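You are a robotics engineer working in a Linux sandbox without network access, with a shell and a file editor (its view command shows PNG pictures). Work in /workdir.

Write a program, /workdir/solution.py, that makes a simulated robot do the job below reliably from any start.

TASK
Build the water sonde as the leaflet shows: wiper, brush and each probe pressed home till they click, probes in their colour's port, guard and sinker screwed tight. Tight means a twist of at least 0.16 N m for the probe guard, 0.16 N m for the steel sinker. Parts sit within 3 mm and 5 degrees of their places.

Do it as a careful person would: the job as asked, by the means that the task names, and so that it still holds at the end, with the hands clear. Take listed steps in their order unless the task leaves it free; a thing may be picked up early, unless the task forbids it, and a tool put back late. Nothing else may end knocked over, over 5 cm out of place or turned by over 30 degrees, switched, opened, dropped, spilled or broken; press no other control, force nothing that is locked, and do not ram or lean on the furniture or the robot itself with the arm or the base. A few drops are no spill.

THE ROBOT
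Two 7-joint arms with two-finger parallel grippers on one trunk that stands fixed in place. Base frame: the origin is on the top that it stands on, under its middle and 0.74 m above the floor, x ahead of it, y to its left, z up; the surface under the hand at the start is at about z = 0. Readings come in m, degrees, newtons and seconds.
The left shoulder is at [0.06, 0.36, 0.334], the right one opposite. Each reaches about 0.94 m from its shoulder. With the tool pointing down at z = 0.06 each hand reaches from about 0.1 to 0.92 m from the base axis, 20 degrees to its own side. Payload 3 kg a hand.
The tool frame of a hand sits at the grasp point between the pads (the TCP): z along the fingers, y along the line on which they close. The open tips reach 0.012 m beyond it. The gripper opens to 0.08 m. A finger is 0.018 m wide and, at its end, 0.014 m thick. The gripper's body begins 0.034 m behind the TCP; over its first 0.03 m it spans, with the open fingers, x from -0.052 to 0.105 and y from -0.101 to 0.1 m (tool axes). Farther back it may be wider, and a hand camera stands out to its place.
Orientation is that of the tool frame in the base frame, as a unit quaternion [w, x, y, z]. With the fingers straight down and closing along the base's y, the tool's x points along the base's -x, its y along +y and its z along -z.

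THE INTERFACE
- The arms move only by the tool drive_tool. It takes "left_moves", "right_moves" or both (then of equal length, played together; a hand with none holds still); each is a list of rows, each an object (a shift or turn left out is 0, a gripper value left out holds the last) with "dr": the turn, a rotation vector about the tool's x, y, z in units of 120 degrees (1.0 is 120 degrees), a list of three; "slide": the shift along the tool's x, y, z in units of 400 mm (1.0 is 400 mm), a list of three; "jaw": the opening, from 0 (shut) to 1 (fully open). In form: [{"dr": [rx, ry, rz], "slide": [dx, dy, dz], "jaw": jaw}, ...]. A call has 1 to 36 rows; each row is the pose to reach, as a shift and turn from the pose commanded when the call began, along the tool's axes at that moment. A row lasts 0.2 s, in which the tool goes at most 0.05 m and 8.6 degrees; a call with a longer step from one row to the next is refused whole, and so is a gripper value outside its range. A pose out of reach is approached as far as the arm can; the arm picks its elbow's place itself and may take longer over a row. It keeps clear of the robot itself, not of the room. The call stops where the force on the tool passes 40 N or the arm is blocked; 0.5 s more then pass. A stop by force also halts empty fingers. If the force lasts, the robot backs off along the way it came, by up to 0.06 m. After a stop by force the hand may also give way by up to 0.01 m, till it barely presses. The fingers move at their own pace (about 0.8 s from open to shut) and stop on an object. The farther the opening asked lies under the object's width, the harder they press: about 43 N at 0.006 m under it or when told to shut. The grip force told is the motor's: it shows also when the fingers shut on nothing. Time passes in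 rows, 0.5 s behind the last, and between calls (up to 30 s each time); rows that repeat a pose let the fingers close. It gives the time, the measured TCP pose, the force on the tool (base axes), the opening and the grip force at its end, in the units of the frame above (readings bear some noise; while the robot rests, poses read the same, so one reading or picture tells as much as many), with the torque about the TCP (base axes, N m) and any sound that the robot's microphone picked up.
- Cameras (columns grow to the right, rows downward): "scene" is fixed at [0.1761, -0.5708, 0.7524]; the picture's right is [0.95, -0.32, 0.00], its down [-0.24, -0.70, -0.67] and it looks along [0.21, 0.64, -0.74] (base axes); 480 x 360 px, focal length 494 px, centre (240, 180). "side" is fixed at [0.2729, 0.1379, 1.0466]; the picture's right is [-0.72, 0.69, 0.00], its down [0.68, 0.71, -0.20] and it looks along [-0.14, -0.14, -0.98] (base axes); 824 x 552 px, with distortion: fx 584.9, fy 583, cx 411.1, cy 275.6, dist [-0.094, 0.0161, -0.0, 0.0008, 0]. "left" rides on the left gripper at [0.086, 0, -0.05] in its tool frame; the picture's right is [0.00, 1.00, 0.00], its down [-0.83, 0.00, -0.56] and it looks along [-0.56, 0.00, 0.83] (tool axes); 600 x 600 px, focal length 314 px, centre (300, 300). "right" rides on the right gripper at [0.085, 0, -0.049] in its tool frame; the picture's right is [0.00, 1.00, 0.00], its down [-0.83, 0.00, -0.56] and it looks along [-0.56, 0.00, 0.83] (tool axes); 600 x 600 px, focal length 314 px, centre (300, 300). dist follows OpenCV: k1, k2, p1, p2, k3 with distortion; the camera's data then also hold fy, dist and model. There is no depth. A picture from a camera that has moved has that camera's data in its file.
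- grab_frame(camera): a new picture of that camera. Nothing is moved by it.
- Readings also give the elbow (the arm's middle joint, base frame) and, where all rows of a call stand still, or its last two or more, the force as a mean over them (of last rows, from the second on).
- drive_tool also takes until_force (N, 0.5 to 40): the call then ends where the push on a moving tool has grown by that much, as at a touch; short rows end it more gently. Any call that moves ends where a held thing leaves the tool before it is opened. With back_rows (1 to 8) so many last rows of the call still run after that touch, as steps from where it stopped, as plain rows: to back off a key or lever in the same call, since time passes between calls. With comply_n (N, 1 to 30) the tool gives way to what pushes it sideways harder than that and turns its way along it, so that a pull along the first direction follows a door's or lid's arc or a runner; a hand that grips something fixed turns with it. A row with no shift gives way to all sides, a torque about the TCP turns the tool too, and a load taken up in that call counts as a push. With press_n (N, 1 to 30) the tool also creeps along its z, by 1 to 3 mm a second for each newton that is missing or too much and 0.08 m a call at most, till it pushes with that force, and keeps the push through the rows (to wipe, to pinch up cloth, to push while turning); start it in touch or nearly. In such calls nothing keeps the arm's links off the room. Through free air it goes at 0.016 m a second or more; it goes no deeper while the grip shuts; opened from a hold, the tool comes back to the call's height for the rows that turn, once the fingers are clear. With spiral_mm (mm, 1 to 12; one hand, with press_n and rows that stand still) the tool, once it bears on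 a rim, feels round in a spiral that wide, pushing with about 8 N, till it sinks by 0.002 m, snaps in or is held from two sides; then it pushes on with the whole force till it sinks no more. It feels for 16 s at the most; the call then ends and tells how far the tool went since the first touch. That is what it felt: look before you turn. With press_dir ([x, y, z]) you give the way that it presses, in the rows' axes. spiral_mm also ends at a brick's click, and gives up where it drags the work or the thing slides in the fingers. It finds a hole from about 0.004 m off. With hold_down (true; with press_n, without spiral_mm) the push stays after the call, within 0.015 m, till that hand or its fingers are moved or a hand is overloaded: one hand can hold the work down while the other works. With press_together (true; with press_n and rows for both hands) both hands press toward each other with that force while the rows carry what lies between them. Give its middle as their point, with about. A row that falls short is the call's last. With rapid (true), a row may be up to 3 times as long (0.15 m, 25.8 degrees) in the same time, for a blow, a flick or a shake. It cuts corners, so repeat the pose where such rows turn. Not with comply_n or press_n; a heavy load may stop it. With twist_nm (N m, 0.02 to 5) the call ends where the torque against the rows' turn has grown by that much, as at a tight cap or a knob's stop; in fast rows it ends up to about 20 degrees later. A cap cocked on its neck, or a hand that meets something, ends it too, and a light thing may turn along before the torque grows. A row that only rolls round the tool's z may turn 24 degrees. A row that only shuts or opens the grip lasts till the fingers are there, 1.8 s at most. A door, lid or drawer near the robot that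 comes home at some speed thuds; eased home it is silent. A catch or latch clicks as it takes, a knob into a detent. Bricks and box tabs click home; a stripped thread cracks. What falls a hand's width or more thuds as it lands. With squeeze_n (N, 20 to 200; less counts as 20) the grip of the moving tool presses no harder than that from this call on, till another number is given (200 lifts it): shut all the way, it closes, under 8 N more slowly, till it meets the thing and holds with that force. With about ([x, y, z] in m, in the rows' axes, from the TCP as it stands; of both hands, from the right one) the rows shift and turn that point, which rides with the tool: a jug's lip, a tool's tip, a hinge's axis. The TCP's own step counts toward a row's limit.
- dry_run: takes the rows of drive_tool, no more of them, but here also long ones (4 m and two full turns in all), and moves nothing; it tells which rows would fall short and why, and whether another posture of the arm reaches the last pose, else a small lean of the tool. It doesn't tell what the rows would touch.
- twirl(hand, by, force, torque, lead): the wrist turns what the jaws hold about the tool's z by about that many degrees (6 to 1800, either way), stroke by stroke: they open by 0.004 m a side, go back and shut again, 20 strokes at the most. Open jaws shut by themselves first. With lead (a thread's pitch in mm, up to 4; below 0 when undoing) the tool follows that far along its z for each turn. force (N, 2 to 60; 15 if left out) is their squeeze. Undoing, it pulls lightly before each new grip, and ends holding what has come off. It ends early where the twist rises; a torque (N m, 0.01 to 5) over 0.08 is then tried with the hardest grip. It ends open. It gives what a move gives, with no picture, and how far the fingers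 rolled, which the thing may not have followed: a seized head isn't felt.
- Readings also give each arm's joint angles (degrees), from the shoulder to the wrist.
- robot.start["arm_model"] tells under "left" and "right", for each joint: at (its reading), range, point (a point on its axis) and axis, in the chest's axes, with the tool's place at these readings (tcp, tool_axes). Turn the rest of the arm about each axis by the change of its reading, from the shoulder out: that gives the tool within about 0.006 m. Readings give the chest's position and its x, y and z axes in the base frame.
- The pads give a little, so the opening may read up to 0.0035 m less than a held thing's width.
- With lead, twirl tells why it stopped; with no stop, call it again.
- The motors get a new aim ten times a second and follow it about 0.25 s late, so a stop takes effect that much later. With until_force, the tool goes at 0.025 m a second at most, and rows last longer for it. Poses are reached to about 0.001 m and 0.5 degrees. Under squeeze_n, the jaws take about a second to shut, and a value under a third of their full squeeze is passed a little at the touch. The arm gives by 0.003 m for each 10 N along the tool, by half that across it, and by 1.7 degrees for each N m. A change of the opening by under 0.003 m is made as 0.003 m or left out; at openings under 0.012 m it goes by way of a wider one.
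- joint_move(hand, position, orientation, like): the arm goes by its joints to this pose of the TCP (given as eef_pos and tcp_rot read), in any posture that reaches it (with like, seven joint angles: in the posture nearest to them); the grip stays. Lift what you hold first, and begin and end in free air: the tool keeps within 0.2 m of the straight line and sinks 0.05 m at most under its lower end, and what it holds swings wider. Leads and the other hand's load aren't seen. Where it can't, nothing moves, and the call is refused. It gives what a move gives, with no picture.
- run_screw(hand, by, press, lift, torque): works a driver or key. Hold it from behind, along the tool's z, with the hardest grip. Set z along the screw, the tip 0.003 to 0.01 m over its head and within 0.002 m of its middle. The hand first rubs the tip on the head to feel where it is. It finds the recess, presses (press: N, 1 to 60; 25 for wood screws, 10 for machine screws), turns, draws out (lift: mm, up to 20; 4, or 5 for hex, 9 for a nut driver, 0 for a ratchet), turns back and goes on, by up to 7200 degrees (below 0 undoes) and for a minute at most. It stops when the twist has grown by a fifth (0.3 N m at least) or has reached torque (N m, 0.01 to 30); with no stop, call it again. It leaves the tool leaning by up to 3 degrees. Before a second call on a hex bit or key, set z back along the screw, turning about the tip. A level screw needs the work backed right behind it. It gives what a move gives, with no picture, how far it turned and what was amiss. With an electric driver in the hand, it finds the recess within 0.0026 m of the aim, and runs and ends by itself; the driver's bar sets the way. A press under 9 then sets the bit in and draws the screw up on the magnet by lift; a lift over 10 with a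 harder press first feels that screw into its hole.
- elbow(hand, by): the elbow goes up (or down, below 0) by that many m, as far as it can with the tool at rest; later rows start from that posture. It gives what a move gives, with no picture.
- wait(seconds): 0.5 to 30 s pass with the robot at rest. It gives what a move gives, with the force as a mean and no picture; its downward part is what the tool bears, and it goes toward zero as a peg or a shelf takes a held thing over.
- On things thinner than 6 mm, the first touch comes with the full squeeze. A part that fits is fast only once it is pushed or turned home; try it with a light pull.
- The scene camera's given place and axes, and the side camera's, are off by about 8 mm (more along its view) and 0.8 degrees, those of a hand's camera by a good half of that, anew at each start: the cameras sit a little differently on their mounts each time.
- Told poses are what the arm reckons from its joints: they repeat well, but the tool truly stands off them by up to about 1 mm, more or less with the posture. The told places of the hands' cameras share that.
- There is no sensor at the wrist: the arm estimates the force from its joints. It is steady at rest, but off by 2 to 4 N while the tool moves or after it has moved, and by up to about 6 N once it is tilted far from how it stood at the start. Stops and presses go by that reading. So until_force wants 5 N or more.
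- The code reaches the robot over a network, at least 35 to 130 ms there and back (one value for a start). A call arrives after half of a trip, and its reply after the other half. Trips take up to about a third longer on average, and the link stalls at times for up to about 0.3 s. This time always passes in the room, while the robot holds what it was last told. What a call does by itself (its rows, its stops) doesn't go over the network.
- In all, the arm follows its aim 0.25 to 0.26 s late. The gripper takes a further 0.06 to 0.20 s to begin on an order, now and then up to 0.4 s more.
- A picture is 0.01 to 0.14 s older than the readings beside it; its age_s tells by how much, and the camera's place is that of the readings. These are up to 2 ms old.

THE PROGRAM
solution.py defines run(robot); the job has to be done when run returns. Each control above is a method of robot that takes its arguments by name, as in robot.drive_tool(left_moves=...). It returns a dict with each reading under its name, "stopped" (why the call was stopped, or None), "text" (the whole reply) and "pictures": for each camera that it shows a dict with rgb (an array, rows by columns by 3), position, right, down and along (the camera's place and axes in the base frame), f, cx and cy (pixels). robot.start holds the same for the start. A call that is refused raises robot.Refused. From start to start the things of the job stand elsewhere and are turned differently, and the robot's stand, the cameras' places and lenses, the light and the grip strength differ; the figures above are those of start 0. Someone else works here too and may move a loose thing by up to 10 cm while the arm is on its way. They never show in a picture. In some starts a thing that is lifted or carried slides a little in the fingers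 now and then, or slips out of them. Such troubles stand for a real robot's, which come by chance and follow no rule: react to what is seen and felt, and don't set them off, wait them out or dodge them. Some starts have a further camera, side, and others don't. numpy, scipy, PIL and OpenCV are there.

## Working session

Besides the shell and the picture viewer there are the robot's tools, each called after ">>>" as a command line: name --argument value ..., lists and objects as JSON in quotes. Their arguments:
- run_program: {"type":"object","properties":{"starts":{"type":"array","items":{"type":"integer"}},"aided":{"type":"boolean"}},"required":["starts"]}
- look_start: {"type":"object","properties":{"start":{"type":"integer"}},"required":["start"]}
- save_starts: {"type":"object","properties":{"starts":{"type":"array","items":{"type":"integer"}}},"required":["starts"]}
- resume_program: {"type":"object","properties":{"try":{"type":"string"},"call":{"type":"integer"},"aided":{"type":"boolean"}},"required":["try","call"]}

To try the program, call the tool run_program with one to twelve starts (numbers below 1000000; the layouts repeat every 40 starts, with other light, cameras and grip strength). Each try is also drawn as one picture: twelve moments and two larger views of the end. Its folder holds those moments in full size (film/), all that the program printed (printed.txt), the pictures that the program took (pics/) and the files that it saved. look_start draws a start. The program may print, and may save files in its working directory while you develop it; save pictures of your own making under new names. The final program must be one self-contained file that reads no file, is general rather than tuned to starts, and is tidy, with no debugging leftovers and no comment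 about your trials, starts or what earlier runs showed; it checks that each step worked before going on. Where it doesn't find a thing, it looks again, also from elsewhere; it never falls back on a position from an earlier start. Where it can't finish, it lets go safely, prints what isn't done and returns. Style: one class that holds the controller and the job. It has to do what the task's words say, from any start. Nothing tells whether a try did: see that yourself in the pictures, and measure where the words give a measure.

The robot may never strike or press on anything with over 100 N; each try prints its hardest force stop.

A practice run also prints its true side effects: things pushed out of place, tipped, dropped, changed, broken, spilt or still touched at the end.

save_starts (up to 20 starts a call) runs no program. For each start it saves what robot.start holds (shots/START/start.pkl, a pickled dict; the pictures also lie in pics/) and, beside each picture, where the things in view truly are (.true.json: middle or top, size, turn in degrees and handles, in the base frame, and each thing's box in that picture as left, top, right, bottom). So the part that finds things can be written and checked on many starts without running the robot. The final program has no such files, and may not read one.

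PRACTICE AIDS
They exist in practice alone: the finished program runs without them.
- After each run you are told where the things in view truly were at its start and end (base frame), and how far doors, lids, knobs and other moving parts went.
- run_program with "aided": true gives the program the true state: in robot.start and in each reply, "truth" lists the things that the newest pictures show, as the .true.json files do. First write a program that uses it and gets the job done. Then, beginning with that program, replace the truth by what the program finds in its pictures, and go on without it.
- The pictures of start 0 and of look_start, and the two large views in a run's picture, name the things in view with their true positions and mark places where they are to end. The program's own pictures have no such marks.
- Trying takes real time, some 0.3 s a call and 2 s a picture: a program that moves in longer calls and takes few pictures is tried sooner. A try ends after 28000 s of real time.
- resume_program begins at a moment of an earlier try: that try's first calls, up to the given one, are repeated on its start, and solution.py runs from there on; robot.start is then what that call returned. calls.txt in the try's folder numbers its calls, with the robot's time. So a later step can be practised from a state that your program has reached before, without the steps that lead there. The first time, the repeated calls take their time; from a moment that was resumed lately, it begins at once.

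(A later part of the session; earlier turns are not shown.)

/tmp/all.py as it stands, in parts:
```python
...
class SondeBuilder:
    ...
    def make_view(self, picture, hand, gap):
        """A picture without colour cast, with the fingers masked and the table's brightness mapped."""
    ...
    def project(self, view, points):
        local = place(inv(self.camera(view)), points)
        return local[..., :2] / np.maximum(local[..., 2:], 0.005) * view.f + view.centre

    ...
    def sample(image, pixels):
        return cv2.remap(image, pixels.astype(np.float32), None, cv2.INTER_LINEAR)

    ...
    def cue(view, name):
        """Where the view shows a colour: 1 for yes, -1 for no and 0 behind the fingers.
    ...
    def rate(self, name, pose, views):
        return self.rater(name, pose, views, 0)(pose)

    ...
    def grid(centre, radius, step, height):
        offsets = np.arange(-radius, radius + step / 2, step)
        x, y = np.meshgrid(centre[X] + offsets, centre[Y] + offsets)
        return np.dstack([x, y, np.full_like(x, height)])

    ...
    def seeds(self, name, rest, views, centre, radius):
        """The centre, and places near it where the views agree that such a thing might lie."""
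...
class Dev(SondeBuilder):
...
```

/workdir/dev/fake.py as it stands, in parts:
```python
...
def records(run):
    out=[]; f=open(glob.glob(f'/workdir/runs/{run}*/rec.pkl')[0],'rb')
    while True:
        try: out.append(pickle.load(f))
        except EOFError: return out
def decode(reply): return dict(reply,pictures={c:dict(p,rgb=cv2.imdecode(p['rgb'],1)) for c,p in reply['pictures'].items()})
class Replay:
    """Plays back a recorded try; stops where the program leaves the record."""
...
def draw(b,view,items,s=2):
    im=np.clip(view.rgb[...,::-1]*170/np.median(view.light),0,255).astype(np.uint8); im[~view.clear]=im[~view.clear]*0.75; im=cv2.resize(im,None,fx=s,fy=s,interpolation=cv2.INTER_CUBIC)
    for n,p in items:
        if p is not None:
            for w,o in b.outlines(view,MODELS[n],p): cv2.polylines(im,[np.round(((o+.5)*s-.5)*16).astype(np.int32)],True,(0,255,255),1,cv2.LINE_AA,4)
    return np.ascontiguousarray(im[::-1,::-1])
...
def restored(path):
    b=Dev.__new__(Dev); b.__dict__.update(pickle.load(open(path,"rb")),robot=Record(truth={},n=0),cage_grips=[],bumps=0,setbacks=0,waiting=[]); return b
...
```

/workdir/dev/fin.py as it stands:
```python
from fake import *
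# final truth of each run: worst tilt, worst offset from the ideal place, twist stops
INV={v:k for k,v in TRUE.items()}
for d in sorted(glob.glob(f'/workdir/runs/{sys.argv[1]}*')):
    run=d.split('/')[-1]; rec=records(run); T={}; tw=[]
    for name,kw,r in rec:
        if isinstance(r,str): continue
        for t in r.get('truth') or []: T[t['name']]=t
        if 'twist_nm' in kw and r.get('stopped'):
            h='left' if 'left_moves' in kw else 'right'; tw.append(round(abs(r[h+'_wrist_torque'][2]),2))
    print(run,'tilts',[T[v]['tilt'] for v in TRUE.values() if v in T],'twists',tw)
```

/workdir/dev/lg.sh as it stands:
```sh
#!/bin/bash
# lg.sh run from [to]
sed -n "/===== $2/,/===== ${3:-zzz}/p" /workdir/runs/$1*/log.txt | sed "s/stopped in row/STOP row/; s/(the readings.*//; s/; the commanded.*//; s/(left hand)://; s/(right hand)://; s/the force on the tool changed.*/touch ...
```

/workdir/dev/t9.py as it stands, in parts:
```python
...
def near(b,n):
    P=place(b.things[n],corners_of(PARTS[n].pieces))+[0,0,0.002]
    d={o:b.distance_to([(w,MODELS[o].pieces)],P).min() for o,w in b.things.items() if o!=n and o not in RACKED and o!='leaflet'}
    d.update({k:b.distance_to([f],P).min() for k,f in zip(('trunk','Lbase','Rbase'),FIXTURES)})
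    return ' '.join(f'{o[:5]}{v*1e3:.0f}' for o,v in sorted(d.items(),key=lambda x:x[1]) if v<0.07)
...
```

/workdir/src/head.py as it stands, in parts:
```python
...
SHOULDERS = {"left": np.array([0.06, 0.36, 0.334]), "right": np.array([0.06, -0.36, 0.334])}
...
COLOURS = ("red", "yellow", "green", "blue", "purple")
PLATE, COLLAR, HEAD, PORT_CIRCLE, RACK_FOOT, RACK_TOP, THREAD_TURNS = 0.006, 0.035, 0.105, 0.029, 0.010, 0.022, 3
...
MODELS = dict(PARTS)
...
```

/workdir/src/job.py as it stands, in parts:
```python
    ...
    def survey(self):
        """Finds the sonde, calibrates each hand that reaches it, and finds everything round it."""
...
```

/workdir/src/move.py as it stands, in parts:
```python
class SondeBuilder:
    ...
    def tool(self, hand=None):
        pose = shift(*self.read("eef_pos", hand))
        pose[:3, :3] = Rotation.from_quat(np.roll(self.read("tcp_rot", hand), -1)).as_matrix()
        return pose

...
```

>>> run_program --starts '[275,276,278,279,282,284,286,287,292,294,295,309]' --aided true

```text
start 275: the program ran to its end; ended at 632 s after 380 calls; force stops 0; side effects: none; picture: runs/053_start275/film.png
truly, at the start (base frame, m): wiper motor middle [0.227, 0.158, 0.052], turned -96.0 degrees; acidity probe middle [0.282, 0.203, 0.047], turned -96.0 degrees; conductivity probe middle [0.237, 0.258, 0.047], turned -96.0 degrees; oxygen probe middle [0.277, 0.153, 0.047], turned -96.0 degrees; turbidity probe middle [0.232, 0.208, 0.047], turned -96.0 degrees; nitrate probe middle [0.287, 0.253, 0.047], turned -96.0 degrees; wiper brush middle [0.433, -0.334, 0.008], turned 50.0 degrees; probe guard middle [0.1, -0.18, 0.043], turned -43.0 degrees; steel sinker middle [0.394, -0.118, 0.011], turned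 -128.0 degrees; leaflet middle [0.577, 0.026, 0.133], turned -82.0 degrees; probe block middle [0.257, 0.206, 0.011], turned -96.0 degrees; bleed knob middle [0.39, 0.46, 0.01], turned -90.0 degrees; extraction cartridge middle [0.295, 0.441, 0.047], turned -90.0 degrees; extraction cartridge middle [0.295, 0.487, 0.047], turned -90.0 degrees; flow valve middle [0.245, 0.441, 0.025], turned -90.0 degrees
truly, at the end (base frame, m): wiper motor middle [0.29, 0.0, 0.135], turned 118.0 degrees; acidity probe middle [0.262, -0.001, 0.13], turned 176.0 degrees; conductivity probe middle [0.281, -0.028, 0.13], turned -161.0 degrees; oxygen probe middle [0.313, -0.017, 0.13], turned -26.0 degrees; turbidity probe middle [0.314, 0.017, 0.13], turned -43.0 degrees; nitrate probe middle [0.281, 0.027, 0.13], turned 10.0 degrees; wiper brush middle [0.29, 0.0, 0.176], turned 91.0 degrees; probe guard middle [0.29, 0.0, 0.161], turned -7.0 degrees; steel sinker middle [0.29, 0.0, 0.225], turned 58.0 degrees; leaflet middle [0.604, 0.74, 0.133], turned -90.0 degrees
The sonde is built.
time 632.3

start 276: the program ran to its end; ended at 699 s after 406 calls; force stops 0; side effects: none; picture: runs/053_start276/film.png
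truly, at the start (base frame, m): wiper motor middle [0.298, 0.109, 0.052], turned -73.0 degrees; acidity probe middle [0.33, 0.172, 0.047], turned -73.0 degrees; conductivity probe middle [0.268, 0.205, 0.047], turned -73.0 degrees; oxygen probe middle [0.345, 0.124, 0.047], turned -73.0 degrees; turbidity probe middle [0.283, 0.157, 0.047], turned -73.0 degrees; nitrate probe middle [0.316, 0.219, 0.047], turned -73.0 degrees; wiper brush middle [0.12, -0.09, 0.008], turned -138.0 degrees; probe guard middle [0.333, -0.171, 0.043], turned 30.0 degrees; steel sinker middle [0.168, -0.235, 0.011], turned 74.0 degrees; leaflet middle [0.548, 0.087, 0.133], turned -83.0 degrees; bleed knob middle [0.39, 0.46, 0.01], turned -90.0 degrees; probe block middle [0.307, 0.164, 0.011], turned -73.0 degrees; extraction cartridge middle [0.295, 0.441, 0.047], turned -90.0 degrees
truly, at the end (base frame, m): wiper motor middle [0.29, 0.0, 0.135], turned -71.0 degrees; acidity probe middle [0.261, 0.0, 0.13], turned 162.0 degrees; conductivity probe middle [0.281, -0.028, 0.13], turned -154.0 degrees; oxygen probe middle [0.314, -0.017, 0.13], turned -18.0 degrees; turbidity probe middle [0.313, 0.017, 0.13], turned -53.0 degrees; nitrate probe middle [0.281, 0.027, 0.13], turned 32.0 degrees; wiper brush middle [0.29, 0.0, 0.176], turned 90.0 degrees; probe guard middle [0.29, 0.0, 0.161], turned 69.0 degrees; steel sinker middle [0.29, 0.0, 0.225], turned -147.0 degrees
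Trouble with the guard: it slipped out of the fingers
The sonde is built.
time 698.6

start 278: the program ran to its end; ended at 972 s after 574 calls; force stops 0; side effects: none; picture: runs/053_start278/film.png
truly, at the start (base frame, m): wiper motor middle [0.205, 0.27, 0.052], turned -125.0 degrees; acidity probe middle [0.275, 0.282, 0.047], turned -125.0 degrees; conductivity probe middle [0.263, 0.352, 0.047], turned -125.0 degrees; oxygen probe middle [0.246, 0.241, 0.047], turned -125.0 degrees; turbidity probe middle [0.234, 0.311, 0.047], turned -125.0 degrees; nitrate probe middle [0.304, 0.323, 0.047], turned -125.0 degrees; wiper brush middle [0.255, -0.292, 0.008], turned 54.0 degrees; probe guard middle [0.4, -0.039, 0.043], turned 139.0 degrees; steel sinker middle [0.284, -0.083, 0.011], turned 87.0 degrees; leaflet middle [0.599, 0.091, 0.133], turned -90.0 degrees; extraction cartridge middle [0.295, 0.541, 0.047], turned -90.0 degrees; probe block middle [0.255, 0.296, 0.011], turned -125.0 degrees; bleed knob middle [0.39, 0.56, 0.01], turned -90.0 degrees; extraction cartridge middle [0.295, 0.587, 0.047], turned -90.0 degrees; flow valve middle [0.245, 0.541, 0.025], turned -90.0 degrees; extraction cartridge middle [0.295, 0.633, 0.047], turned -90.0 degrees
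truly, at the end (base frame, m): wiper motor middle [0.29, 0.1, 0.135], turned 172.0 degrees; acidity probe middle [0.261, 0.1, 0.13], turned -23.0 degrees; conductivity probe middle [0.281, 0.072, 0.13], turned 129.0 degrees; oxygen probe middle [0.313, 0.083, 0.13], turned 153.0 degrees; turbidity probe middle [0.314, 0.118, 0.13], turned -48.0 degrees; nitrate probe middle [0.281, 0.127, 0.13], turned 116.0 degrees; wiper brush middle [0.29, 0.1, 0.176], turned 90.0 degrees; probe guard middle [0.29, 0.1, 0.161], turned -174.0 degrees; steel sinker middle [0.29, 0.1, 0.225], turned 105.0 degrees
Trouble with the blue probe: it slipped out of the fingers
Trouble with the blue probe: a pose is out of reach
Trouble with the guard: it slipped out of the fingers
Trouble with the sinker: it is not where it was
The sonde is built.
time 972.1

start 279: the program ran to its end; ended at 612 s after 381 calls; force stops 0; side effects: none; picture: runs/053_start279/film.png
truly, at the start (base frame, m): wiper motor middle [0.163, 0.103, 0.052], turned -73.0 degrees; acidity probe middle [0.196, 0.165, 0.047], turned -73.0 degrees; conductivity probe middle [0.134, 0.198, 0.047], turned -73.0 degrees; oxygen probe middle [0.211, 0.117, 0.047], turned -73.0 degrees; turbidity probe middle [0.149, 0.151, 0.047], turned -73.0 degrees; nitrate probe middle [0.182, 0.213, 0.047], turned -73.0 degrees; wiper brush middle [0.394, 0.117, 0.008], turned -108.0 degrees; probe guard middle [0.264, -0.183, 0.043], turned 58.0 degrees; steel sinker middle [0.371, -0.345, 0.011], turned 135.0 degrees; bleed knob middle [0.39, 0.46, 0.01], turned -90.0 degrees; leaflet middle [0.588, 0.025, 0.133], turned -92.0 degrees; extraction cartridge middle [0.295, 0.441, 0.047], turned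 -90.0 degrees; vacuum gauge middle [0.4, 0.55, 0.017], turned -90.0 degrees; extraction cartridge middle [0.295, 0.487, 0.047], turned -90.0 degrees; extraction cartridge middle [0.295, 0.533, 0.047], turned -90.0 degrees; flow valve middle [0.245, 0.441, 0.025], turned -90.0 degrees
truly, at the end (base frame, m): wiper motor middle [0.29, 0.0, 0.135], turned 0.0 degrees; acidity probe middle [0.261, 0.0, 0.13], turned -10.0 degrees; conductivity probe middle [0.281, -0.027, 0.13], turned 18.0 degrees; oxygen probe middle [0.314, -0.017, 0.13], turned -10.0 degrees; turbidity probe middle [0.314, 0.018, 0.13], turned -22.0 degrees; nitrate probe middle [0.281, 0.027, 0.13], turned -102.0 degrees; wiper brush middle [0.29, 0.0, 0.176], turned -90.0 degrees; probe guard middle [0.29, 0.0, 0.161], turned 96.0 degrees; steel sinker middle [0.29, 0.0, 0.225], turned 91.0 degrees; leaflet middle [0.604, 0.74, 0.133], turned -90.0 degrees
The sonde is built.
time 612.0

start 282: the program ran to its end; ended at 868 s after 513 calls; force stops 0; side effects: none; picture: runs/053_start282/film.png
truly, at the start (base frame, m): wiper motor middle [0.134, 0.088, 0.052], turned -112.0 degrees; acidity probe middle [0.199, 0.116, 0.047], turned -112.0 degrees; conductivity probe middle [0.171, 0.181, 0.047], turned -112.0 degrees; oxygen probe middle [0.18, 0.07, 0.047], turned -112.0 degrees; turbidity probe middle [0.152, 0.135, 0.047], turned -112.0 degrees; nitrate probe middle [0.217, 0.162, 0.047], turned -112.0 degrees; wiper brush middle [0.367, -0.378, 0.008], turned -130.0 degrees; probe guard middle [0.453, -0.049, 0.043], turned 28.0 degrees; steel sinker middle [0.285, -0.263, 0.011], turned -150.0 degrees; leaflet middle [0.598, -0.118, 0.133],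 turned -90.0 degrees; bleed knob middle [0.39, 0.36, 0.01], turned -90.0 degrees; extraction cartridge middle [0.295, 0.341, 0.047], turned -90.0 degrees
truly, at the end (base frame, m): wiper motor middle [0.29, -0.1, 0.135], turned -96.0 degrees; acidity probe middle [0.261, -0.1, 0.13], turned -23.0 degrees; conductivity probe middle [0.281, -0.128, 0.13], turned -160.0 degrees; oxygen probe middle [0.314, -0.117, 0.13], turned -119.0 degrees; turbidity probe middle [0.314, -0.083, 0.13], turned 118.0 degrees; nitrate probe middle [0.281, -0.073, 0.13], turned -4.0 degrees; wiper brush middle [0.29, -0.099, 0.176], turned -89.0 degrees; probe guard middle [0.29, -0.1, 0.161], turned -71.0 degrees; steel sinker middle [0.29, -0.1, 0.225], turned 4.0 degrees
Trouble with the yellow probe: it slipped out of the fingers
Trouble with the green probe: it slipped out of the fingers
The sonde is built.
time 867.7

start 284: the program ran to its end; ended at 706 s after 433 calls; force stops 0; side effects: none; picture: runs/053_start284/film.png
truly, at the start (base frame, m): wiper motor middle [0.265, 0.188, 0.052], turned -87.0 degrees; acidity probe middle [0.312, 0.24, 0.047], turned -87.0 degrees; conductivity probe middle [0.26, 0.288, 0.047], turned -87.0 degrees; oxygen probe middle [0.315, 0.19, 0.047], turned -87.0 degrees; turbidity probe middle [0.263, 0.238, 0.047], turned -87.0 degrees; nitrate probe middle [0.31, 0.29, 0.047], turned -87.0 degrees; wiper brush middle [0.292, -0.291, 0.008], turned 155.0 degrees; probe guard middle [0.185, -0.171, 0.043], turned 20.0 degrees; steel sinker middle [0.376, -0.227, 0.011], turned 84.0 degrees; leaflet middle [0.511, 0.036, 0.133], turned -97.0 degrees; bleed knob middle [0.39, 0.46, 0.01], turned -90.0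 degrees; probe block middle [0.287, 0.239, 0.011], turned -87.0 degrees; extraction cartridge middle [0.295, 0.441, 0.047], turned -90.0 degrees
truly, at the end (base frame, m): wiper motor middle [0.29, 0.0, 0.135], turned -105.0 degrees; acidity probe middle [0.261, 0.0, 0.13], turned -15.0 degrees; conductivity probe middle [0.281, -0.028, 0.13], turned -151.0 degrees; oxygen probe middle [0.313, -0.017, 0.13], turned -33.0 degrees; turbidity probe middle [0.313, 0.017, 0.13], turned -132.0 degrees; nitrate probe middle [0.281, 0.027, 0.13], turned -140.0 degrees; probe guard middle [0.29, 0.0, 0.161], turned 93.0 degrees; steel sinker middle [0.29, 0.0, 0.225], turned -27.0 degrees; leaflet middle [0.511, 0.036, 0.133], turned -97.0 degrees
Trouble with the green probe: it slipped out of the fingers
The sonde is built.
time 705.7

start 286: the program ran to its end; ended at 416 s after 244 calls; force stops 0; side effects: none; picture: runs/053_start286/film.png
truly, at the start (base frame, m): wiper motor middle [0.259, 0.1, 0.052], turned -110.0 degrees; acidity probe middle [0.323, 0.13, 0.047], turned -110.0 degrees; conductivity probe middle [0.293, 0.194, 0.047], turned -110.0 degrees; oxygen probe middle [0.306, 0.083, 0.047], turned -110.0 degrees; turbidity probe middle [0.276, 0.147, 0.047], turned -110.0 degrees; nitrate probe middle [0.34, 0.177, 0.047], turned -110.0 degrees; wiper brush middle [0.323, -0.185, 0.008], turned 162.0 degrees; probe guard middle [0.223, -0.332, 0.043], turned -3.0 degrees; steel sinker middle [0.135, -0.025, 0.011], turned 33.0 degrees; leaflet middle [0.527, 0.017, 0.133], turned -99.0 degrees; bleed knob middle [0.34, 0.41, 0.01], turned -90.0 degrees
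truly, at the end (base frame, m): wiper motor middle [0.24, -0.05, 0.135], turned -39.0 degrees; acidity probe middle [0.211, -0.05, 0.13], turned -21.0 degrees; conductivity probe middle [0.231, -0.078, 0.13], turned -156.0 degrees; oxygen probe middle [0.264, -0.067, 0.13], turned 142.0 degrees; turbidity probe middle [0.264, -0.033, 0.13], turned -39.0 degrees; nitrate probe middle [0.231, -0.023, 0.13], turned -19.0 degrees; wiper brush middle [0.24, -0.05, 0.176], turned -90.0 degrees; probe guard middle [0.223, -0.332, 0.043], turned -3.0 degrees; steel sinker middle [0.135, -0.025, 0.011], turned 33.0 degrees
Trouble with the guard: there is no way to take it
Trouble with the guard: there is no way to take it
Trouble with the guard: there is no way to take it
Trouble with the guard: there is no way to take it
Trouble with the guard: there is no way to take it
Trouble with the guard: there is no way to take it
Trouble with the guard: there is no way to take it
Trouble with the guard: there is no way to take it
Trouble with the guard: there is no way to take it
Trouble with the guard: there is no way to take it
Stopped (guard: there is no way to take it). Not built in: guard, sinker
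time 415.9

start 287: the program ran to its end; ended at 609 s after 360 calls; force stops 0; side effects: none; picture: runs/053_start287/film.png
truly, at the start (base frame, m): wiper motor middle [0.171, -0.014, 0.052], turned -67.0 degrees; acidity probe middle [0.198, 0.051, 0.047], turned -67.0 degrees; conductivity probe middle [0.133, 0.078, 0.047], turned -67.0 degrees; oxygen probe middle [0.217, 0.005, 0.047], turned -67.0 degrees; turbidity probe middle [0.152, 0.032, 0.047], turned -67.0 degrees; nitrate probe middle [0.179, 0.097, 0.047], turned -67.0 degrees; wiper brush middle [0.333, 0.088, 0.008], turned 81.0 degrees; probe guard middle [0.413, -0.393, 0.043], turned -99.0 degrees; steel sinker middle [0.199, -0.17, 0.011], turned 120.0 degrees; leaflet middle [0.577, -0.067, 0.133], turned -85.0 degrees; bleed knob middle [0.39, 0.36, 0.01], turned -90.0 degrees; extraction cartridge middle [0.295, 0.341, 0.047], turned -90.0 degrees; extraction cartridge middle [0.295, 0.387, 0.047], turned -90.0 degrees; vacuum gauge middle [0.4, 0.45, 0.017], turned -90.0 degrees; flow valve middle [0.245, 0.341, 0.025], turned -90.0 degrees
truly, at the end (base frame, m): wiper motor middle [0.29, -0.1, 0.135], turned 88.0 degrees; acidity probe middle [0.261, -0.1, 0.13], turned 170.0 degrees; conductivity probe middle [0.281, -0.128, 0.13], turned -70.0 degrees; oxygen probe middle [0.313, -0.117, 0.13], turned 140.0 degrees; turbidity probe middle [0.314, -0.083, 0.13], turned -51.0 degrees; nitrate probe middle [0.281, -0.073, 0.13], turned 41.0 degrees; wiper brush middle [0.289, -0.1, 0.176], turned 90.0 degrees; probe guard middle [0.29, -0.1, 0.161], turned 33.0 degrees; steel sinker middle [0.29, -0.1, 0.225], turned -166.0 degrees
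The sonde is built.
time 609.1

start 292: the program ran to its end; ended at 586 s after 349 calls; force stops 0; side effects: none; picture: runs/053_start292/film.png
truly, at the start (base frame, m): wiper motor middle [0.233, 0.211, 0.052], turned -92.0 degrees; acidity probe middle [0.284, 0.259, 0.047], turned -92.0 degrees; conductivity probe middle [0.236, 0.311, 0.047], turned -92.0 degrees; oxygen probe middle [0.283, 0.209, 0.047], turned -92.0 degrees; turbidity probe middle [0.234, 0.261, 0.047], turned -92.0 degrees; nitrate probe middle [0.286, 0.309, 0.047], turned -92.0 degrees; wiper brush middle [0.381, -0.021, 0.008], turned 0.0 degrees; probe guard middle [0.367, -0.187, 0.043], turned 121.0 degrees; steel sinker middle [0.215, -0.268, 0.011], turned -81.0 degrees; leaflet middle [0.562, 0.137, 0.133], turned -81.0 degrees; bleed knob middle [0.39, 0.56, 0.01], turned -90.0 degrees; extraction cartridge middle [0.295, 0.541, 0.047], turned -90.0 degrees; vacuum gauge middle [0.4, 0.65, 0.017], turned -90.0 degrees; flow valve middle [0.245, 0.541, 0.025], turned -90.0 degrees; cartridge block middle [0.27, 0.61, 0.009], turned -90.0 degrees; probe block middle [0.259, 0.26, 0.011], turned -92.0 degrees
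truly, at the end (base frame, m): wiper motor middle [0.29, 0.1, 0.135], turned -146.0 degrees; acidity probe middle [0.261, 0.1, 0.13], turned 177.0 degrees; conductivity probe middle [0.281, 0.072, 0.13], turned -156.0 degrees; oxygen probe middle [0.313, 0.083, 0.13], turned -21.0 degrees; turbidity probe middle [0.313, 0.117, 0.13], turned 141.0 degrees; nitrate probe middle [0.281, 0.127, 0.13], turned -179.0 degrees; wiper brush middle [0.289, 0.1, 0.176], turned -90.0 degrees; probe guard middle [0.29, 0.1, 0.161], turned -85.0 degrees; steel sinker middle [0.29, 0.1, 0.225], turned -153.0 degrees
The sonde is built.
time 585.5

start 294: the program ran to its end; ended at 579 s after 342 calls; force stops 1, the hardest at 40 N; side effects: none; picture: runs/053_start294/film.png
truly, at the start (base frame, m): wiper motor middle [0.301, -0.401, 0.052], turned -100.0 degrees; acidity probe middle [0.359, -0.361, 0.047], turned -100.0 degrees; conductivity probe middle [0.319, -0.303, 0.047], turned -100.0 degrees; oxygen probe middle [0.35, -0.41, 0.047], turned -100.0 degrees; turbidity probe middle [0.31, -0.352, 0.047], turned -100.0 degrees; nitrate probe middle [0.368, -0.312, 0.047], turned -100.0 degrees; wiper brush middle [0.433, -0.386, 0.008], turned 67.0 degrees; probe guard middle [0.231, -0.67, 0.043], turned 52.0 degrees; steel sinker middle [0.413, -0.667, 0.011], turned -64.0 degrees; leaflet middle [0.605, -0.519, 0.133], turned -91.0 degrees; leaflet middle [0.604, 0.19, 0.133], turned -90.0 degrees; vacuum gauge middle [0.4, 0.0, 0.017], turned -90.0 degrees; probe block middle [0.334, -0.356, 0.011], turned -100.0 degrees; bleed knob middle [0.39, -0.09, 0.01], turned -90.0 degrees; extraction cartridge middle [0.295, -0.017, 0.047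], turned -90.0 degrees; extraction cartridge middle [0.295, -0.063, 0.047], turned -90.0 degrees
truly, at the end (base frame, m): wiper motor middle [0.29, -0.55, 0.135], turned -90.0 degrees; acidity probe middle [0.261, -0.55, 0.13], turned -164.0 degrees; conductivity probe middle [0.281, -0.578, 0.13], turned 152.0 degrees; oxygen probe middle [0.313, -0.567, 0.13], turned -92.0 degrees; turbidity probe middle [0.313, -0.534, 0.13], turned -48.0 degrees; nitrate probe middle [0.281, -0.523, 0.13], turned -137.0 degrees; wiper brush middle [0.29, -0.55, 0.176], turned 89.0 degrees; probe guard middle [0.29, -0.55, 0.161], turned 129.0 degrees; steel sinker middle [0.29, -0.55, 0.225], turned -95.0 degrees; amber vial middle [0.345, 0.609, 0.042], turned -90.0 degrees
The sonde is built.
time 578.6

start 295: the program ran to its end; ended at 666 s after 402 calls; force stops 0; side effects: none; picture: runs/053_start295/film.png
truly, at the start (base frame, m): wiper motor middle [0.16, 0.164, 0.052], turned -109.0 degrees; acidity probe middle [0.223, 0.195, 0.047], turned -109.0 degrees; conductivity probe middle [0.193, 0.258, 0.047], turned -109.0 degrees; oxygen probe middle [0.207, 0.148, 0.047], turned -109.0 degrees; turbidity probe middle [0.176, 0.211, 0.047], turned -109.0 degrees; nitrate probe middle [0.24, 0.242, 0.047], turned -109.0 degrees; wiper brush middle [0.422, 0.165, 0.008], turned -144.0 degrees; probe guard middle [0.238, -0.19, 0.043], turned 122.0 degrees; steel sinker middle [0.441, -0.195, 0.011], turned 169.0 degrees; leaflet middle [0.609, 0.013, 0.133], turned -89.0 degrees; vacuum gauge middle [0.4, 0.55, 0.017], turned -90.0 degrees; extraction cartridge middle [0.295, 0.487, 0.047], turned -90.0 degrees; bleed knob middle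 [0.39, 0.46, 0.01], turned -90.0 degrees; extraction cartridge middle [0.295, 0.533, 0.047], turned -90.0 degrees; extraction cartridge middle [0.295, 0.441, 0.047], turned -90.0 degrees; extraction cartridge middle [0.295, 0.579, 0.047], turned -90.0 degrees
truly, at the end (base frame, m): wiper motor middle [0.29, 0.0, 0.135], turned 14.0 degrees; acidity probe middle [0.261, 0.0, 0.13], turned -21.0 degrees; conductivity probe middle [0.281, -0.028, 0.13], turned -155.0 degrees; oxygen probe middle [0.313, -0.017, 0.13], turned 159.0 degrees; turbidity probe middle [0.314, 0.018, 0.13], turned -48.0 degrees; nitrate probe middle [0.281, 0.027, 0.13], turned -136.0 degrees; wiper brush middle [0.29, 0.001, 0.176], turned -90.0 degrees; probe guard middle [0.29, 0.0, 0.161], turned 69.0 degrees; steel sinker middle [0.29, 0.0, 0.225], turned -90.0 degrees; leaflet middle [0.604, 0.74, 0.133], turned -90.0 degrees
Trouble with the guard: the fingers missed it
Trouble with the sinker: it slipped out of the fingers
The sonde is built.
time 665.9

start 309: the program ran to its end; ended at 724 s after 410 calls; force stops 1, the hardest at 40 N; side effects: none; picture: runs/053_start309/film.png
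truly, at the start (base frame, m): wiper motor middle [0.223, 0.043, 0.052], turned -122.0 degrees; acidity probe middle [0.292, 0.06, 0.047], turned -122.0 degrees; conductivity probe middle [0.275, 0.129, 0.047], turned -122.0 degrees; oxygen probe middle [0.265, 0.017, 0.047], turned -122.0 degrees; turbidity probe middle [0.249, 0.086, 0.047], turned -122.0 degrees; nitrate probe middle [0.318, 0.102, 0.047], turned -122.0 degrees; wiper brush middle [0.395, -0.026, 0.008], turned -74.0 degrees; probe guard middle [0.296, -0.352, 0.043], turned -57.0 degrees; steel sinker middle [0.127, -0.088, 0.011], turned -85.0 degrees; leaflet middle [0.523, -0.043, 0.133], turned -90.0 degrees; bleed knob middle [0.39, 0.36, 0.01], turned -90.0 degrees
truly, at the end (base frame, m): wiper motor middle [0.29, -0.1, 0.135], turned 175.0 degrees; acidity probe middle [0.262, -0.1, 0.13], turned 157.0 degrees; conductivity probe middle [0.28, -0.128, 0.13], turned -158.0 degrees; oxygen probe middle [0.314, -0.117, 0.13], turned 156.0 degrees; turbidity probe middle [0.313, -0.083, 0.13], turned 139.0 degrees; nitrate probe middle [0.281, -0.072, 0.13], turned -15.0 degrees; wiper brush middle [0.289, -0.1, 0.176], turned -90.0 degrees; probe guard middle [0.29, -0.1, 0.161], turned -27.0 degrees; steel sinker middle [0.29, -0.1, 0.225], turned 97.0 degrees
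The sonde is built.
time 723.6
```

```bash
cd /workdir; W=170 dev/lg.sh 053_start286 guard | grep -v "^  #" | head -14; W=170 dev/lg.sh 044_start246 guard sinker | grep -v "^  #" | head -12; grep calib runs/053_start286/log.txt | cut -c1-120; /tmp/py fin.py 053 | cut -c1-60; cat dev/fake.py | head -30; ls runs/053_start286/state*
```

```text
===== guard after call 174
find guard [177, 180] r0.67 err[0.3 0.2 -0.9] yaw -84.9 true -3.0 tilt 90
note guard [ 0.2175 -0.2665  0.0421] err[0.3 0.2 -0.9] yaw -84.9 true -3.0 tilt 90
plan guard 0 None 0.0s
plan guard 1 None 0.3s
plan guard 2 None 0.3s
RECOVER
find guard [184, 187] r0.68 err[0.2 -0.0 -0.9] yaw -85.0 true -3.0 tilt 90
note guard [ 0.2175 -0.2668  0.0421] err[0.2 -0.0 -0.9] yaw -85.0 true -3.0 tilt 90
plan guard 0 None 0.0s
plan guard 1 None 0.4s
plan guard 2 None 0.6s
RECOVER
find guard [191, 194] r0.68 err[0.4 0.3 -0.9] yaw -84.8 true -3.0 tilt 90
===== guard after call 176
find guard [179, 182] r0.69 err[-0.8 0.2 -0.9] yaw -84.9 true -3.0 tilt 90
note guard [ 0.2164 -0.2666  0.0421] err[-0.8 0.2 -0.9] yaw -84.9 true -3.0 tilt 90
plan guard 0 None 0.0s
plan guard 2 right tilt 45 w 0.0315 skew 0 cost 8.6 0.5s
hover guard #185 r0.58 d [0.6 0.1 0. ] err[-0.3 0.3 -0.9] yaw -85.0 true -3.0 tilt 90
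note guard [ 0.3996 -0.3096  0.0026] err[-1.4 -0.9 1.1] yaw 150.1 true -22.0 tilt 2
find guard [200, 203] r0.76 err[-1.5 0.6 -0.5] yaw 0.0 true -23.0 tilt 0
note guard [ 0.4005 -0.3074  0.    ] err[-1.5 0.6 -0.5] yaw 0.0 true -23.0 tilt 0
plan guard 0 left tilt 0 w 0.0315 skew 0 cost 2.3 1.4s
hover guard #210 r0.83 d [ 1.3 -0.9  0. ] err[-0.2 -0.4 -0.5] yaw 0.0 true -23.0 tilt 0
held guard #218 r0.46 d [ 1.   0.1 -0.5] err[0.9 0.1 -1.1] yaw -117.1 true -139.0 tilt 0
calib left [ 1.3  4.2 -4.5] [0.4  0.02 0.26] sonde [ 0.2396 -0.0503] 0.08 {'red': -108, 'yellow': -36, 'green': 36, 'blu
053_start275 tilts [0, 1, 0, 0, 2, 1, 0, 0, 0] twists []
053_start276 tilts [0, 0, 0, 1, 0, 1, 0, 0, 0] twists [0.04]
053_start278 tilts [0, 0, 0, 1, 0, 1, 0, 0, 0] twists [0.16]
053_start279 tilts [0, 1, 0, 2, 0, 0, 0, 0, 0] twists []
053_start282 tilts [1, 0, 1, 1, 0, 1, 1, 0, 0] twists []
053_start284 tilts [0, 1, 0, 1, 0, 0, 0, 0, 0] twists []
053_start286 tilts [0, 0, 1, 0, 1, 0, 0, 90, 0] twists []
053_start287 tilts [1, 0, 0, 0, 1, 1, 1, 0, 0] twists []
053_start292 tilts [1, 1, 1, 1, 0, 1, 1, 0, 0] twists [0.02,
053_start294 tilts [0, 0, 0, 1, 0, 0, 0, 0, 0] twists [0.16]
053_start295 tilts [0, 0, 0, 1, 1, 0, 0, 0, 0] twists []
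053_start309 tilts [1, 1, 2, 1, 2, 0, 1, 0, 0] twists [0.14]
import sys,pickle,glob,time,json
src=''.join(open(f'/workdir/{f}.py').read() for f in('src/head','src/move','src/see','src/job','dev/harness'))
open('/tmp/all.py','w').write(src); exec(compile(src,'/tmp/all.py','exec'))
class Refused(Exception): pass
def records(run):
    out=[]; f=open(glob.glob(f'/workdir/runs/{run}*/rec.pkl')[0],'rb')
    while True:
        try: out.append(pickle.load(f))
        except EOFError: return out
def decode(reply): return dict(reply,pictures={c:dict(p,rgb=cv2.imdecode(p['rgb'],1)) for c,p in reply['pictures'].items()})
class Replay:
    """Plays back a recorded try; stops where the program leaves the record."""
    def __init__(s,run,upto=10**9):
        s.rec=records(run); s.start=decode(s.rec[0][2]); s.Refused=Refused; s.n=0; s.truth={}; s.upto=upto
    def __getattr__(s,name):
        def call(**kw):
            s.n+=1
            if s.n>=len(s.rec) or s.n>s.upto or s.rec[s.n][0]!=name: raise EOFError(s.n)
            r=s.rec[s.n][2]
            if isinstance(r,str): raise Refused(r)
            for t in r.get('truth') or []: s.truth[t['name']]=t
            return decode(r)
        return call
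def draw(b,view,items,s=2):
    im=np.clip(view.rgb[...,::-1]*170/np.median(view.light),0,255).astype(np.uint8); im[~view.clear]=im[~view.clear]*0.75; im=cv2.resize(im,None,fx=s,fy=s,interpolation=cv2.INTER_CUBIC)
    for n,p in items:
        if p is not None:
            for w,o in b.outlines(view,MODELS[n],p): cv2.polylines(im,[np.round(((o+.5)*s-.5)*16).astype(np.int32)],True,(0,255,255),1,cv2.LINE_AA,4)
    return np.ascontiguousarray(im[::-1,::-1])
def allviews(run,b=None):
runs/053_start286/state_104.pkl
runs/053_start286/state_125.pkl
runs/053_start286/state_146.pkl
runs/053_start286/state_174.pkl
runs/053_start286/state_36.pkl
runs/053_start286/state_56.pkl
runs/053_start286/state_72.pkl
runs/053_start286/state_88.pkl
```

```bash
cd /workdir; head -40 runs/053_start286/log.txt | cut -c1-110 | sed -n 9,26p; cat > dev/t11.py <<'EOF'
from fake import *
import fake
fake.LOG=open('/dev/null','w')
R=Replay(sys.argv[1]); b=Dev(R); old=Dev.find_rings; ims=[]
def fr(s,views):
    r=old(s,views); print(s.hand,[v.n for v in views],r and {k:v.round(3) for k,v in r.items()})
    if not r: ims.extend(draw(s,v,[],1) for v in views)
    return r
Dev.find_rings=fr
try: b.survey()
except EOFError as e: print('eof',e)
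if ims: cv2.imwrite('/tmp/a.png',np.hstack(ims[-2:]))
EOF
/tmp/py t11.py 053_start286
```

```text
  #22 t31.2 l 15  p[0.2397 -0.0499 0.1799] F[-0 -0 2] Tz-0.18 g0.0801 q[28 -3 39 147 4 35 -172]
calib left [ 1.3  4.2 -4.5] [0.4  0.02 0.26] sonde [ 0.2396 -0.0503] 0.08 {'red': -108, 'yellow': -36, 'green'
  #24 t33.7 l 7  p[0.2486 -0.0504 0.4503] F[1 0 0] Tz-0.05 g0.0801 q[26 -24 32 122 13 79 -182]
  #25 t38.8 l JM  p[0.4128 0.6776 0.4682] F[-1 -1 -1] Tz-0.08 g0.0801 q[32 -38 -56 115 -31 86 -2]
  #26 t39.6 r 1  p[0.4129 -0.6770 0.4499] F[-1 -1 0] Tz0.18 g0.0801 q[32 -38 -57 118 -31 84 -2]
  #27 t42.0 r JM  p[0.3431 -0.5438 0.4501] F[1 -2 0] Tz0.13 g0.0801 q[-21 -35 -7 133 -8 91 -26]
  #29 t43.8 r 5  p[0.2703 -0.5004 0.4298] F[-1 -1 0] Tz0.00 g0.0801 q[-21 -51 -5 146 -9 95 -24]
  #32 t46.6 r 9  p[0.2701 -0.2593 0.4304] F[1 -1 -1] Tz0.12 g0.0801 q[-9 -59 19 146 17 101 2]
  #35 t49.5 r 9  p[0.2690 -0.0205 0.4305] F[-1 -1 -0] Tz0.04 g0.0801 q[-10 -43 47 127 34 95 26]
find purple probe [5, 8] r0.50 err[-0.1 -0.0 0.0] yaw 0.0 true -110.0 tilt 0
note red probe [0.2921 0.1941 0.01  ] err[-0.9 0.1 0.0] yaw 0.0 true -110.0 tilt 0
note yellow probe [0.3054 0.0826 0.01  ] err[-0.6 -0.4 0.0] yaw 0.0 true -110.0 tilt 0
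note green probe [0.2757 0.1476 0.01  ] err[-0.3 0.6 0.0] yaw 0.0 true -110.0 tilt 0
note blue probe [0.3219 0.1301 0.01  ] err[-1.1 0.1 0.0] yaw 0.0 true -110.0 tilt 0
note purple probe [0.3394 0.1771 0.01  ] err[-0.6 0.1 0.0] yaw 0.0 true -110.0 tilt 0
note wiper [0.2582 0.1001 0.01  ] err[-0.8 0.1 0.0] yaw 0.0 true -110.0 tilt 0
find guard [5, 8] r0.43 err[0.1 1.5 -0.9] yaw -84.9 true -3.0 tilt 90
note guard [ 0.2173 -0.2653  0.0421] err[0.1 1.5 -0.9] yaw -84.9 true -3.0 tilt 90
left [5, 8] {'red': array([ 0.231, -0.076,  0.105]), 'yellow': array([ 0.263, -0.065,  0.105]), 'green': array([ 0.263, -0.032,  0.105]), 'blue': array([ 0.211, -0.049,  0.105]), 'purple': array([ 0.231, -0.021,  0.105])}
right [30, 33, 36] None
```

View /tmp/a.png

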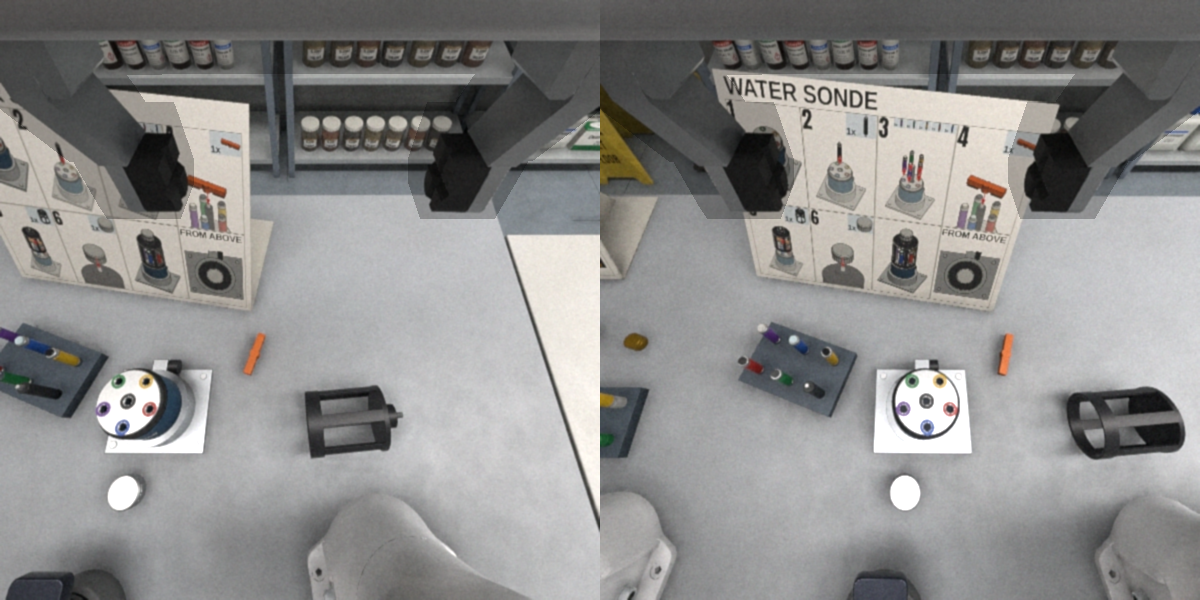

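```bash
cd /workdir; cat > dev/t11.py <<'EOF'
from fake import *
import fake
fake.LOG=open('/dev/null','w')
for d in sorted(sum((glob.glob(f'/workdir/runs/{a}*/rec.pkl') for a in sys.argv[1:]),[])):
    run=d.split('/')[-2]; rec=records(run); S=min(glob.glob(f'/workdir/runs/{run}/state_*.pkl'),key=lambda s:int(s.split('_')[-1][:-4])); N=int(S.split('_')[-1][:-4])
    b0=restored(S); centre=b0.things['sonde'][:3,3]+(0,0,HEAD)
    b=Dev(Replay(run)); out=[]
    for n,(name,kw,r) in enumerate(rec[:N]):
        if name=='grab_frame' and r[kw['camera']+'_eef_pos'][2]>0.4:
            h=kw['camera']; v=b.make_view(decode(r)['pictures'][h],h,0.08)
            step=0.0015; radii = step * np.hypot(*np.mgrid[-22:23, -22:23]); circle = np.uint8(np.abs(radii - PORT_CIRCLE) < 0.003)
            zones = [(radii > inner) & (radii < outer) for inner, outer in ((0.005, 0.008), (-1, 0.003), (0.01, 0.013))]
            ring = sum(weight * zone / zone.sum() for weight, zone in zip((0.5, -0.2, -0.3), zones))
            P=b.grid(v.tool[:3,3],0.34,step,HEAD); px=b.project(v,P)
            L=[cv2.dilate(cv2.filter2D(b.sample(b.cue(v,c),px),-1,ring),circle) for c in COLOURS]; E=np.min(L,axis=0); near=norm(P-centre,axis=2)<0.015
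            if near.any():
                i=np.unravel_index(np.where(near,E,-9).argmax(),E.shape); out.append((h,E[i],E[~(norm(P-centre,axis=2)<0.04)].max(),[l[i] for l in L]))
    s=''
    for h in SHOULDERS:
        o=[x for x in out if x[0]==h]
        if o: x=max(o,key=lambda x:x[1]); s+=f" {h[0]} {x[1]:.2f} other {max(y[2] for y in o):.2f} "+'/'.join(f'{100*v:.0f}' for v in x[3])
    print(run[-3:],list(b0.seats),s,flush=True)
EOF
/tmp/py t11.py 053 048
```

```text
Traceback (most recent call last):
  File "/workdir/dev/t11.py", line 9, in <module>
    if name=='grab_frame' and r[kw['camera']+'_eef_pos'][2]>0.4:
                              ~^^^^^^^^^^^^^^^^^^^^^^^^^
KeyError: 'left_eef_pos'
```

```bash
cd /workdir; sed -i "s/r\[kw\['camera'\]+'_eef_pos'\]\[2\]>0.4/r['pictures'][kw['camera']]['position'][2]>0.44/" dev/t11.py; /tmp/py t11.py 053 048
```

```text
260 ['left', 'right']  l 0.83 other 0.15 86/97/90/83/83 r 0.76 other 0.15 83/89/77/78/76
261 ['left', 'right']  l 0.93 other 0.15 94/96/95/93/94 r 0.88 other 0.15 90/93/88/94/95
262 ['left', 'right']  l 0.91 other 0.15 93/94/92/91/95 r 0.89 other 0.15 89/94/94/90/91
263 ['left', 'right']  l 0.81 other 0.15 86/96/81/81/89 r 0.86 other 0.15 94/96/88/86/88
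265 ['left', 'right']  l 0.82 other 0.15 90/97/92/82/91 r 0.78 other 0.15 90/91/86/78/81
266 ['left', 'right']  l 0.85 other 0.15 94/97/95/85/96 r 0.80 other 0.15 96/95/85/80/94
267 ['left', 'right']  l 0.81 other 0.15 89/96/92/81/87 r 0.91 other 0.15 96/96/94/91/95
268 ['left', 'right']  l 0.84 other 0.15 93/92/91/84/89 r 0.83 other 0.15 92/95/95/83/93
270 ['left', 'right']  l 0.83 other 0.15 90/94/85/83/83 r 0.68 other 0.15 87/96/89/68/90
271 ['left', 'right']  l 0.82 other 0.15 83/95/85/82/86 r 0.91 other 0.15 94/96/92/92/91
272 ['left', 'right']  l 0.88 other 0.15 89/95/91/89/88 r 0.88 other 0.15 88/95/89/91/88
274 ['left', 'right']  l 0.84 other 0.15 95/96/94/84/89 r 0.90 other 0.15 90/93/91/95/91
275 ['left', 'right']  l 0.90 other 0.15 91/93/94/94/90 r 0.90 other 0.15 90/95/93/92/94
276 ['left', 'right']  l 0.90 other 0.15 94/96/91/92/90 r 0.87 other 0.15 90/93/91/87/96
278 ['left', 'right']  l 0.64 other 0.15 95/93/78/64/80 r 0.80 other 0.15 81/82/89/80/88
279 ['left', 'right']  l 0.67 other 0.15 89/96/87/67/87 r 0.84 other 0.15 87/92/86/84/86
282 ['left', 'right']  l 0.79 other 0.15 90/95/89/79/91 r 0.90 other 0.15 94/97/91/90/93
284 ['left', 'right']  l 0.83 other 0.15 94/96/84/83/90 r 0.91 other 0.15 91/96/92/94/92
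286 ['left']  l 0.56 other 0.15 74/91/56/57/78 r 0.76 other 0.15 83/94/81/76/86
287 ['left', 'right']  l 0.76 other 0.15 92/93/87/76/91 r 0.69 other 0.15 77/90/89/69/80
292 ['left', 'right']  l 0.88 other 0.15 92/94/96/88/94 r 0.81 other 0.15 87/94/82/82/81
294 ['right']  r 0.89 other 0.15 94/97/94/89/93
295 ['left', 'right']  l 0.87 other 0.15 94/97/95/87/93 r 0.92 other 0.15 94/97/92/93/94
309 ['left', 'right']  l 0.87 other 0.15 88/95/92/87/92 r 0.82 other 0.15 85/93/82/83/83
```

```bash
cd /workdir; cat > dev/t12.py <<'EOF'
from fake import *
import fake
fake.LOG=open('/dev/null','w')
R=Replay(sys.argv[1]); b=Dev(R); old=Dev.find
def f(s,name,views,c,rad,*a):
    r,p=old(s,name,views,c,rad,*a)
    if s.hand=='right' and 'ring' in name:
        print(name,[v.n for v in views],c.round(3),round(r,2),None if p is None else p[:3,3].round(4))
        if r<0.3:
            for sd in s.seeds(name,MODELS[name].rests[0],views,c,rad): print('   seed',sd[:3,3].round(4),round(s.rate(name,sd@MODELS[name].rests[0],views),2))
    return r,p
Dev.find=f
try: b.survey()
except EOFError as e: print('eof',e)
EOF
/tmp/py t12.py 053_start286
```

```text
red ring [36] [ 0.237 -0.054  0.105] 0.77 [ 0.2284 -0.0785  0.105 ]
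yellow ring [36] [ 0.237 -0.054  0.105] 0.76 [ 0.2606 -0.0681  0.105 ]
green ring [36] [ 0.237 -0.054  0.105] 0.75 [ 0.2606 -0.0339  0.105 ]
blue ring [36] [ 0.237 -0.054  0.105] 0.11 [ 0.203  -0.0609  0.105 ]
   seed [ 0.2057 -0.0535  0.    ] 0.08
   seed [ 0.2377 -0.0535  0.    ] -0.0
purple ring [36] [ 0.237 -0.054  0.105] 0.78 [ 0.2286 -0.0237  0.105 ]
```

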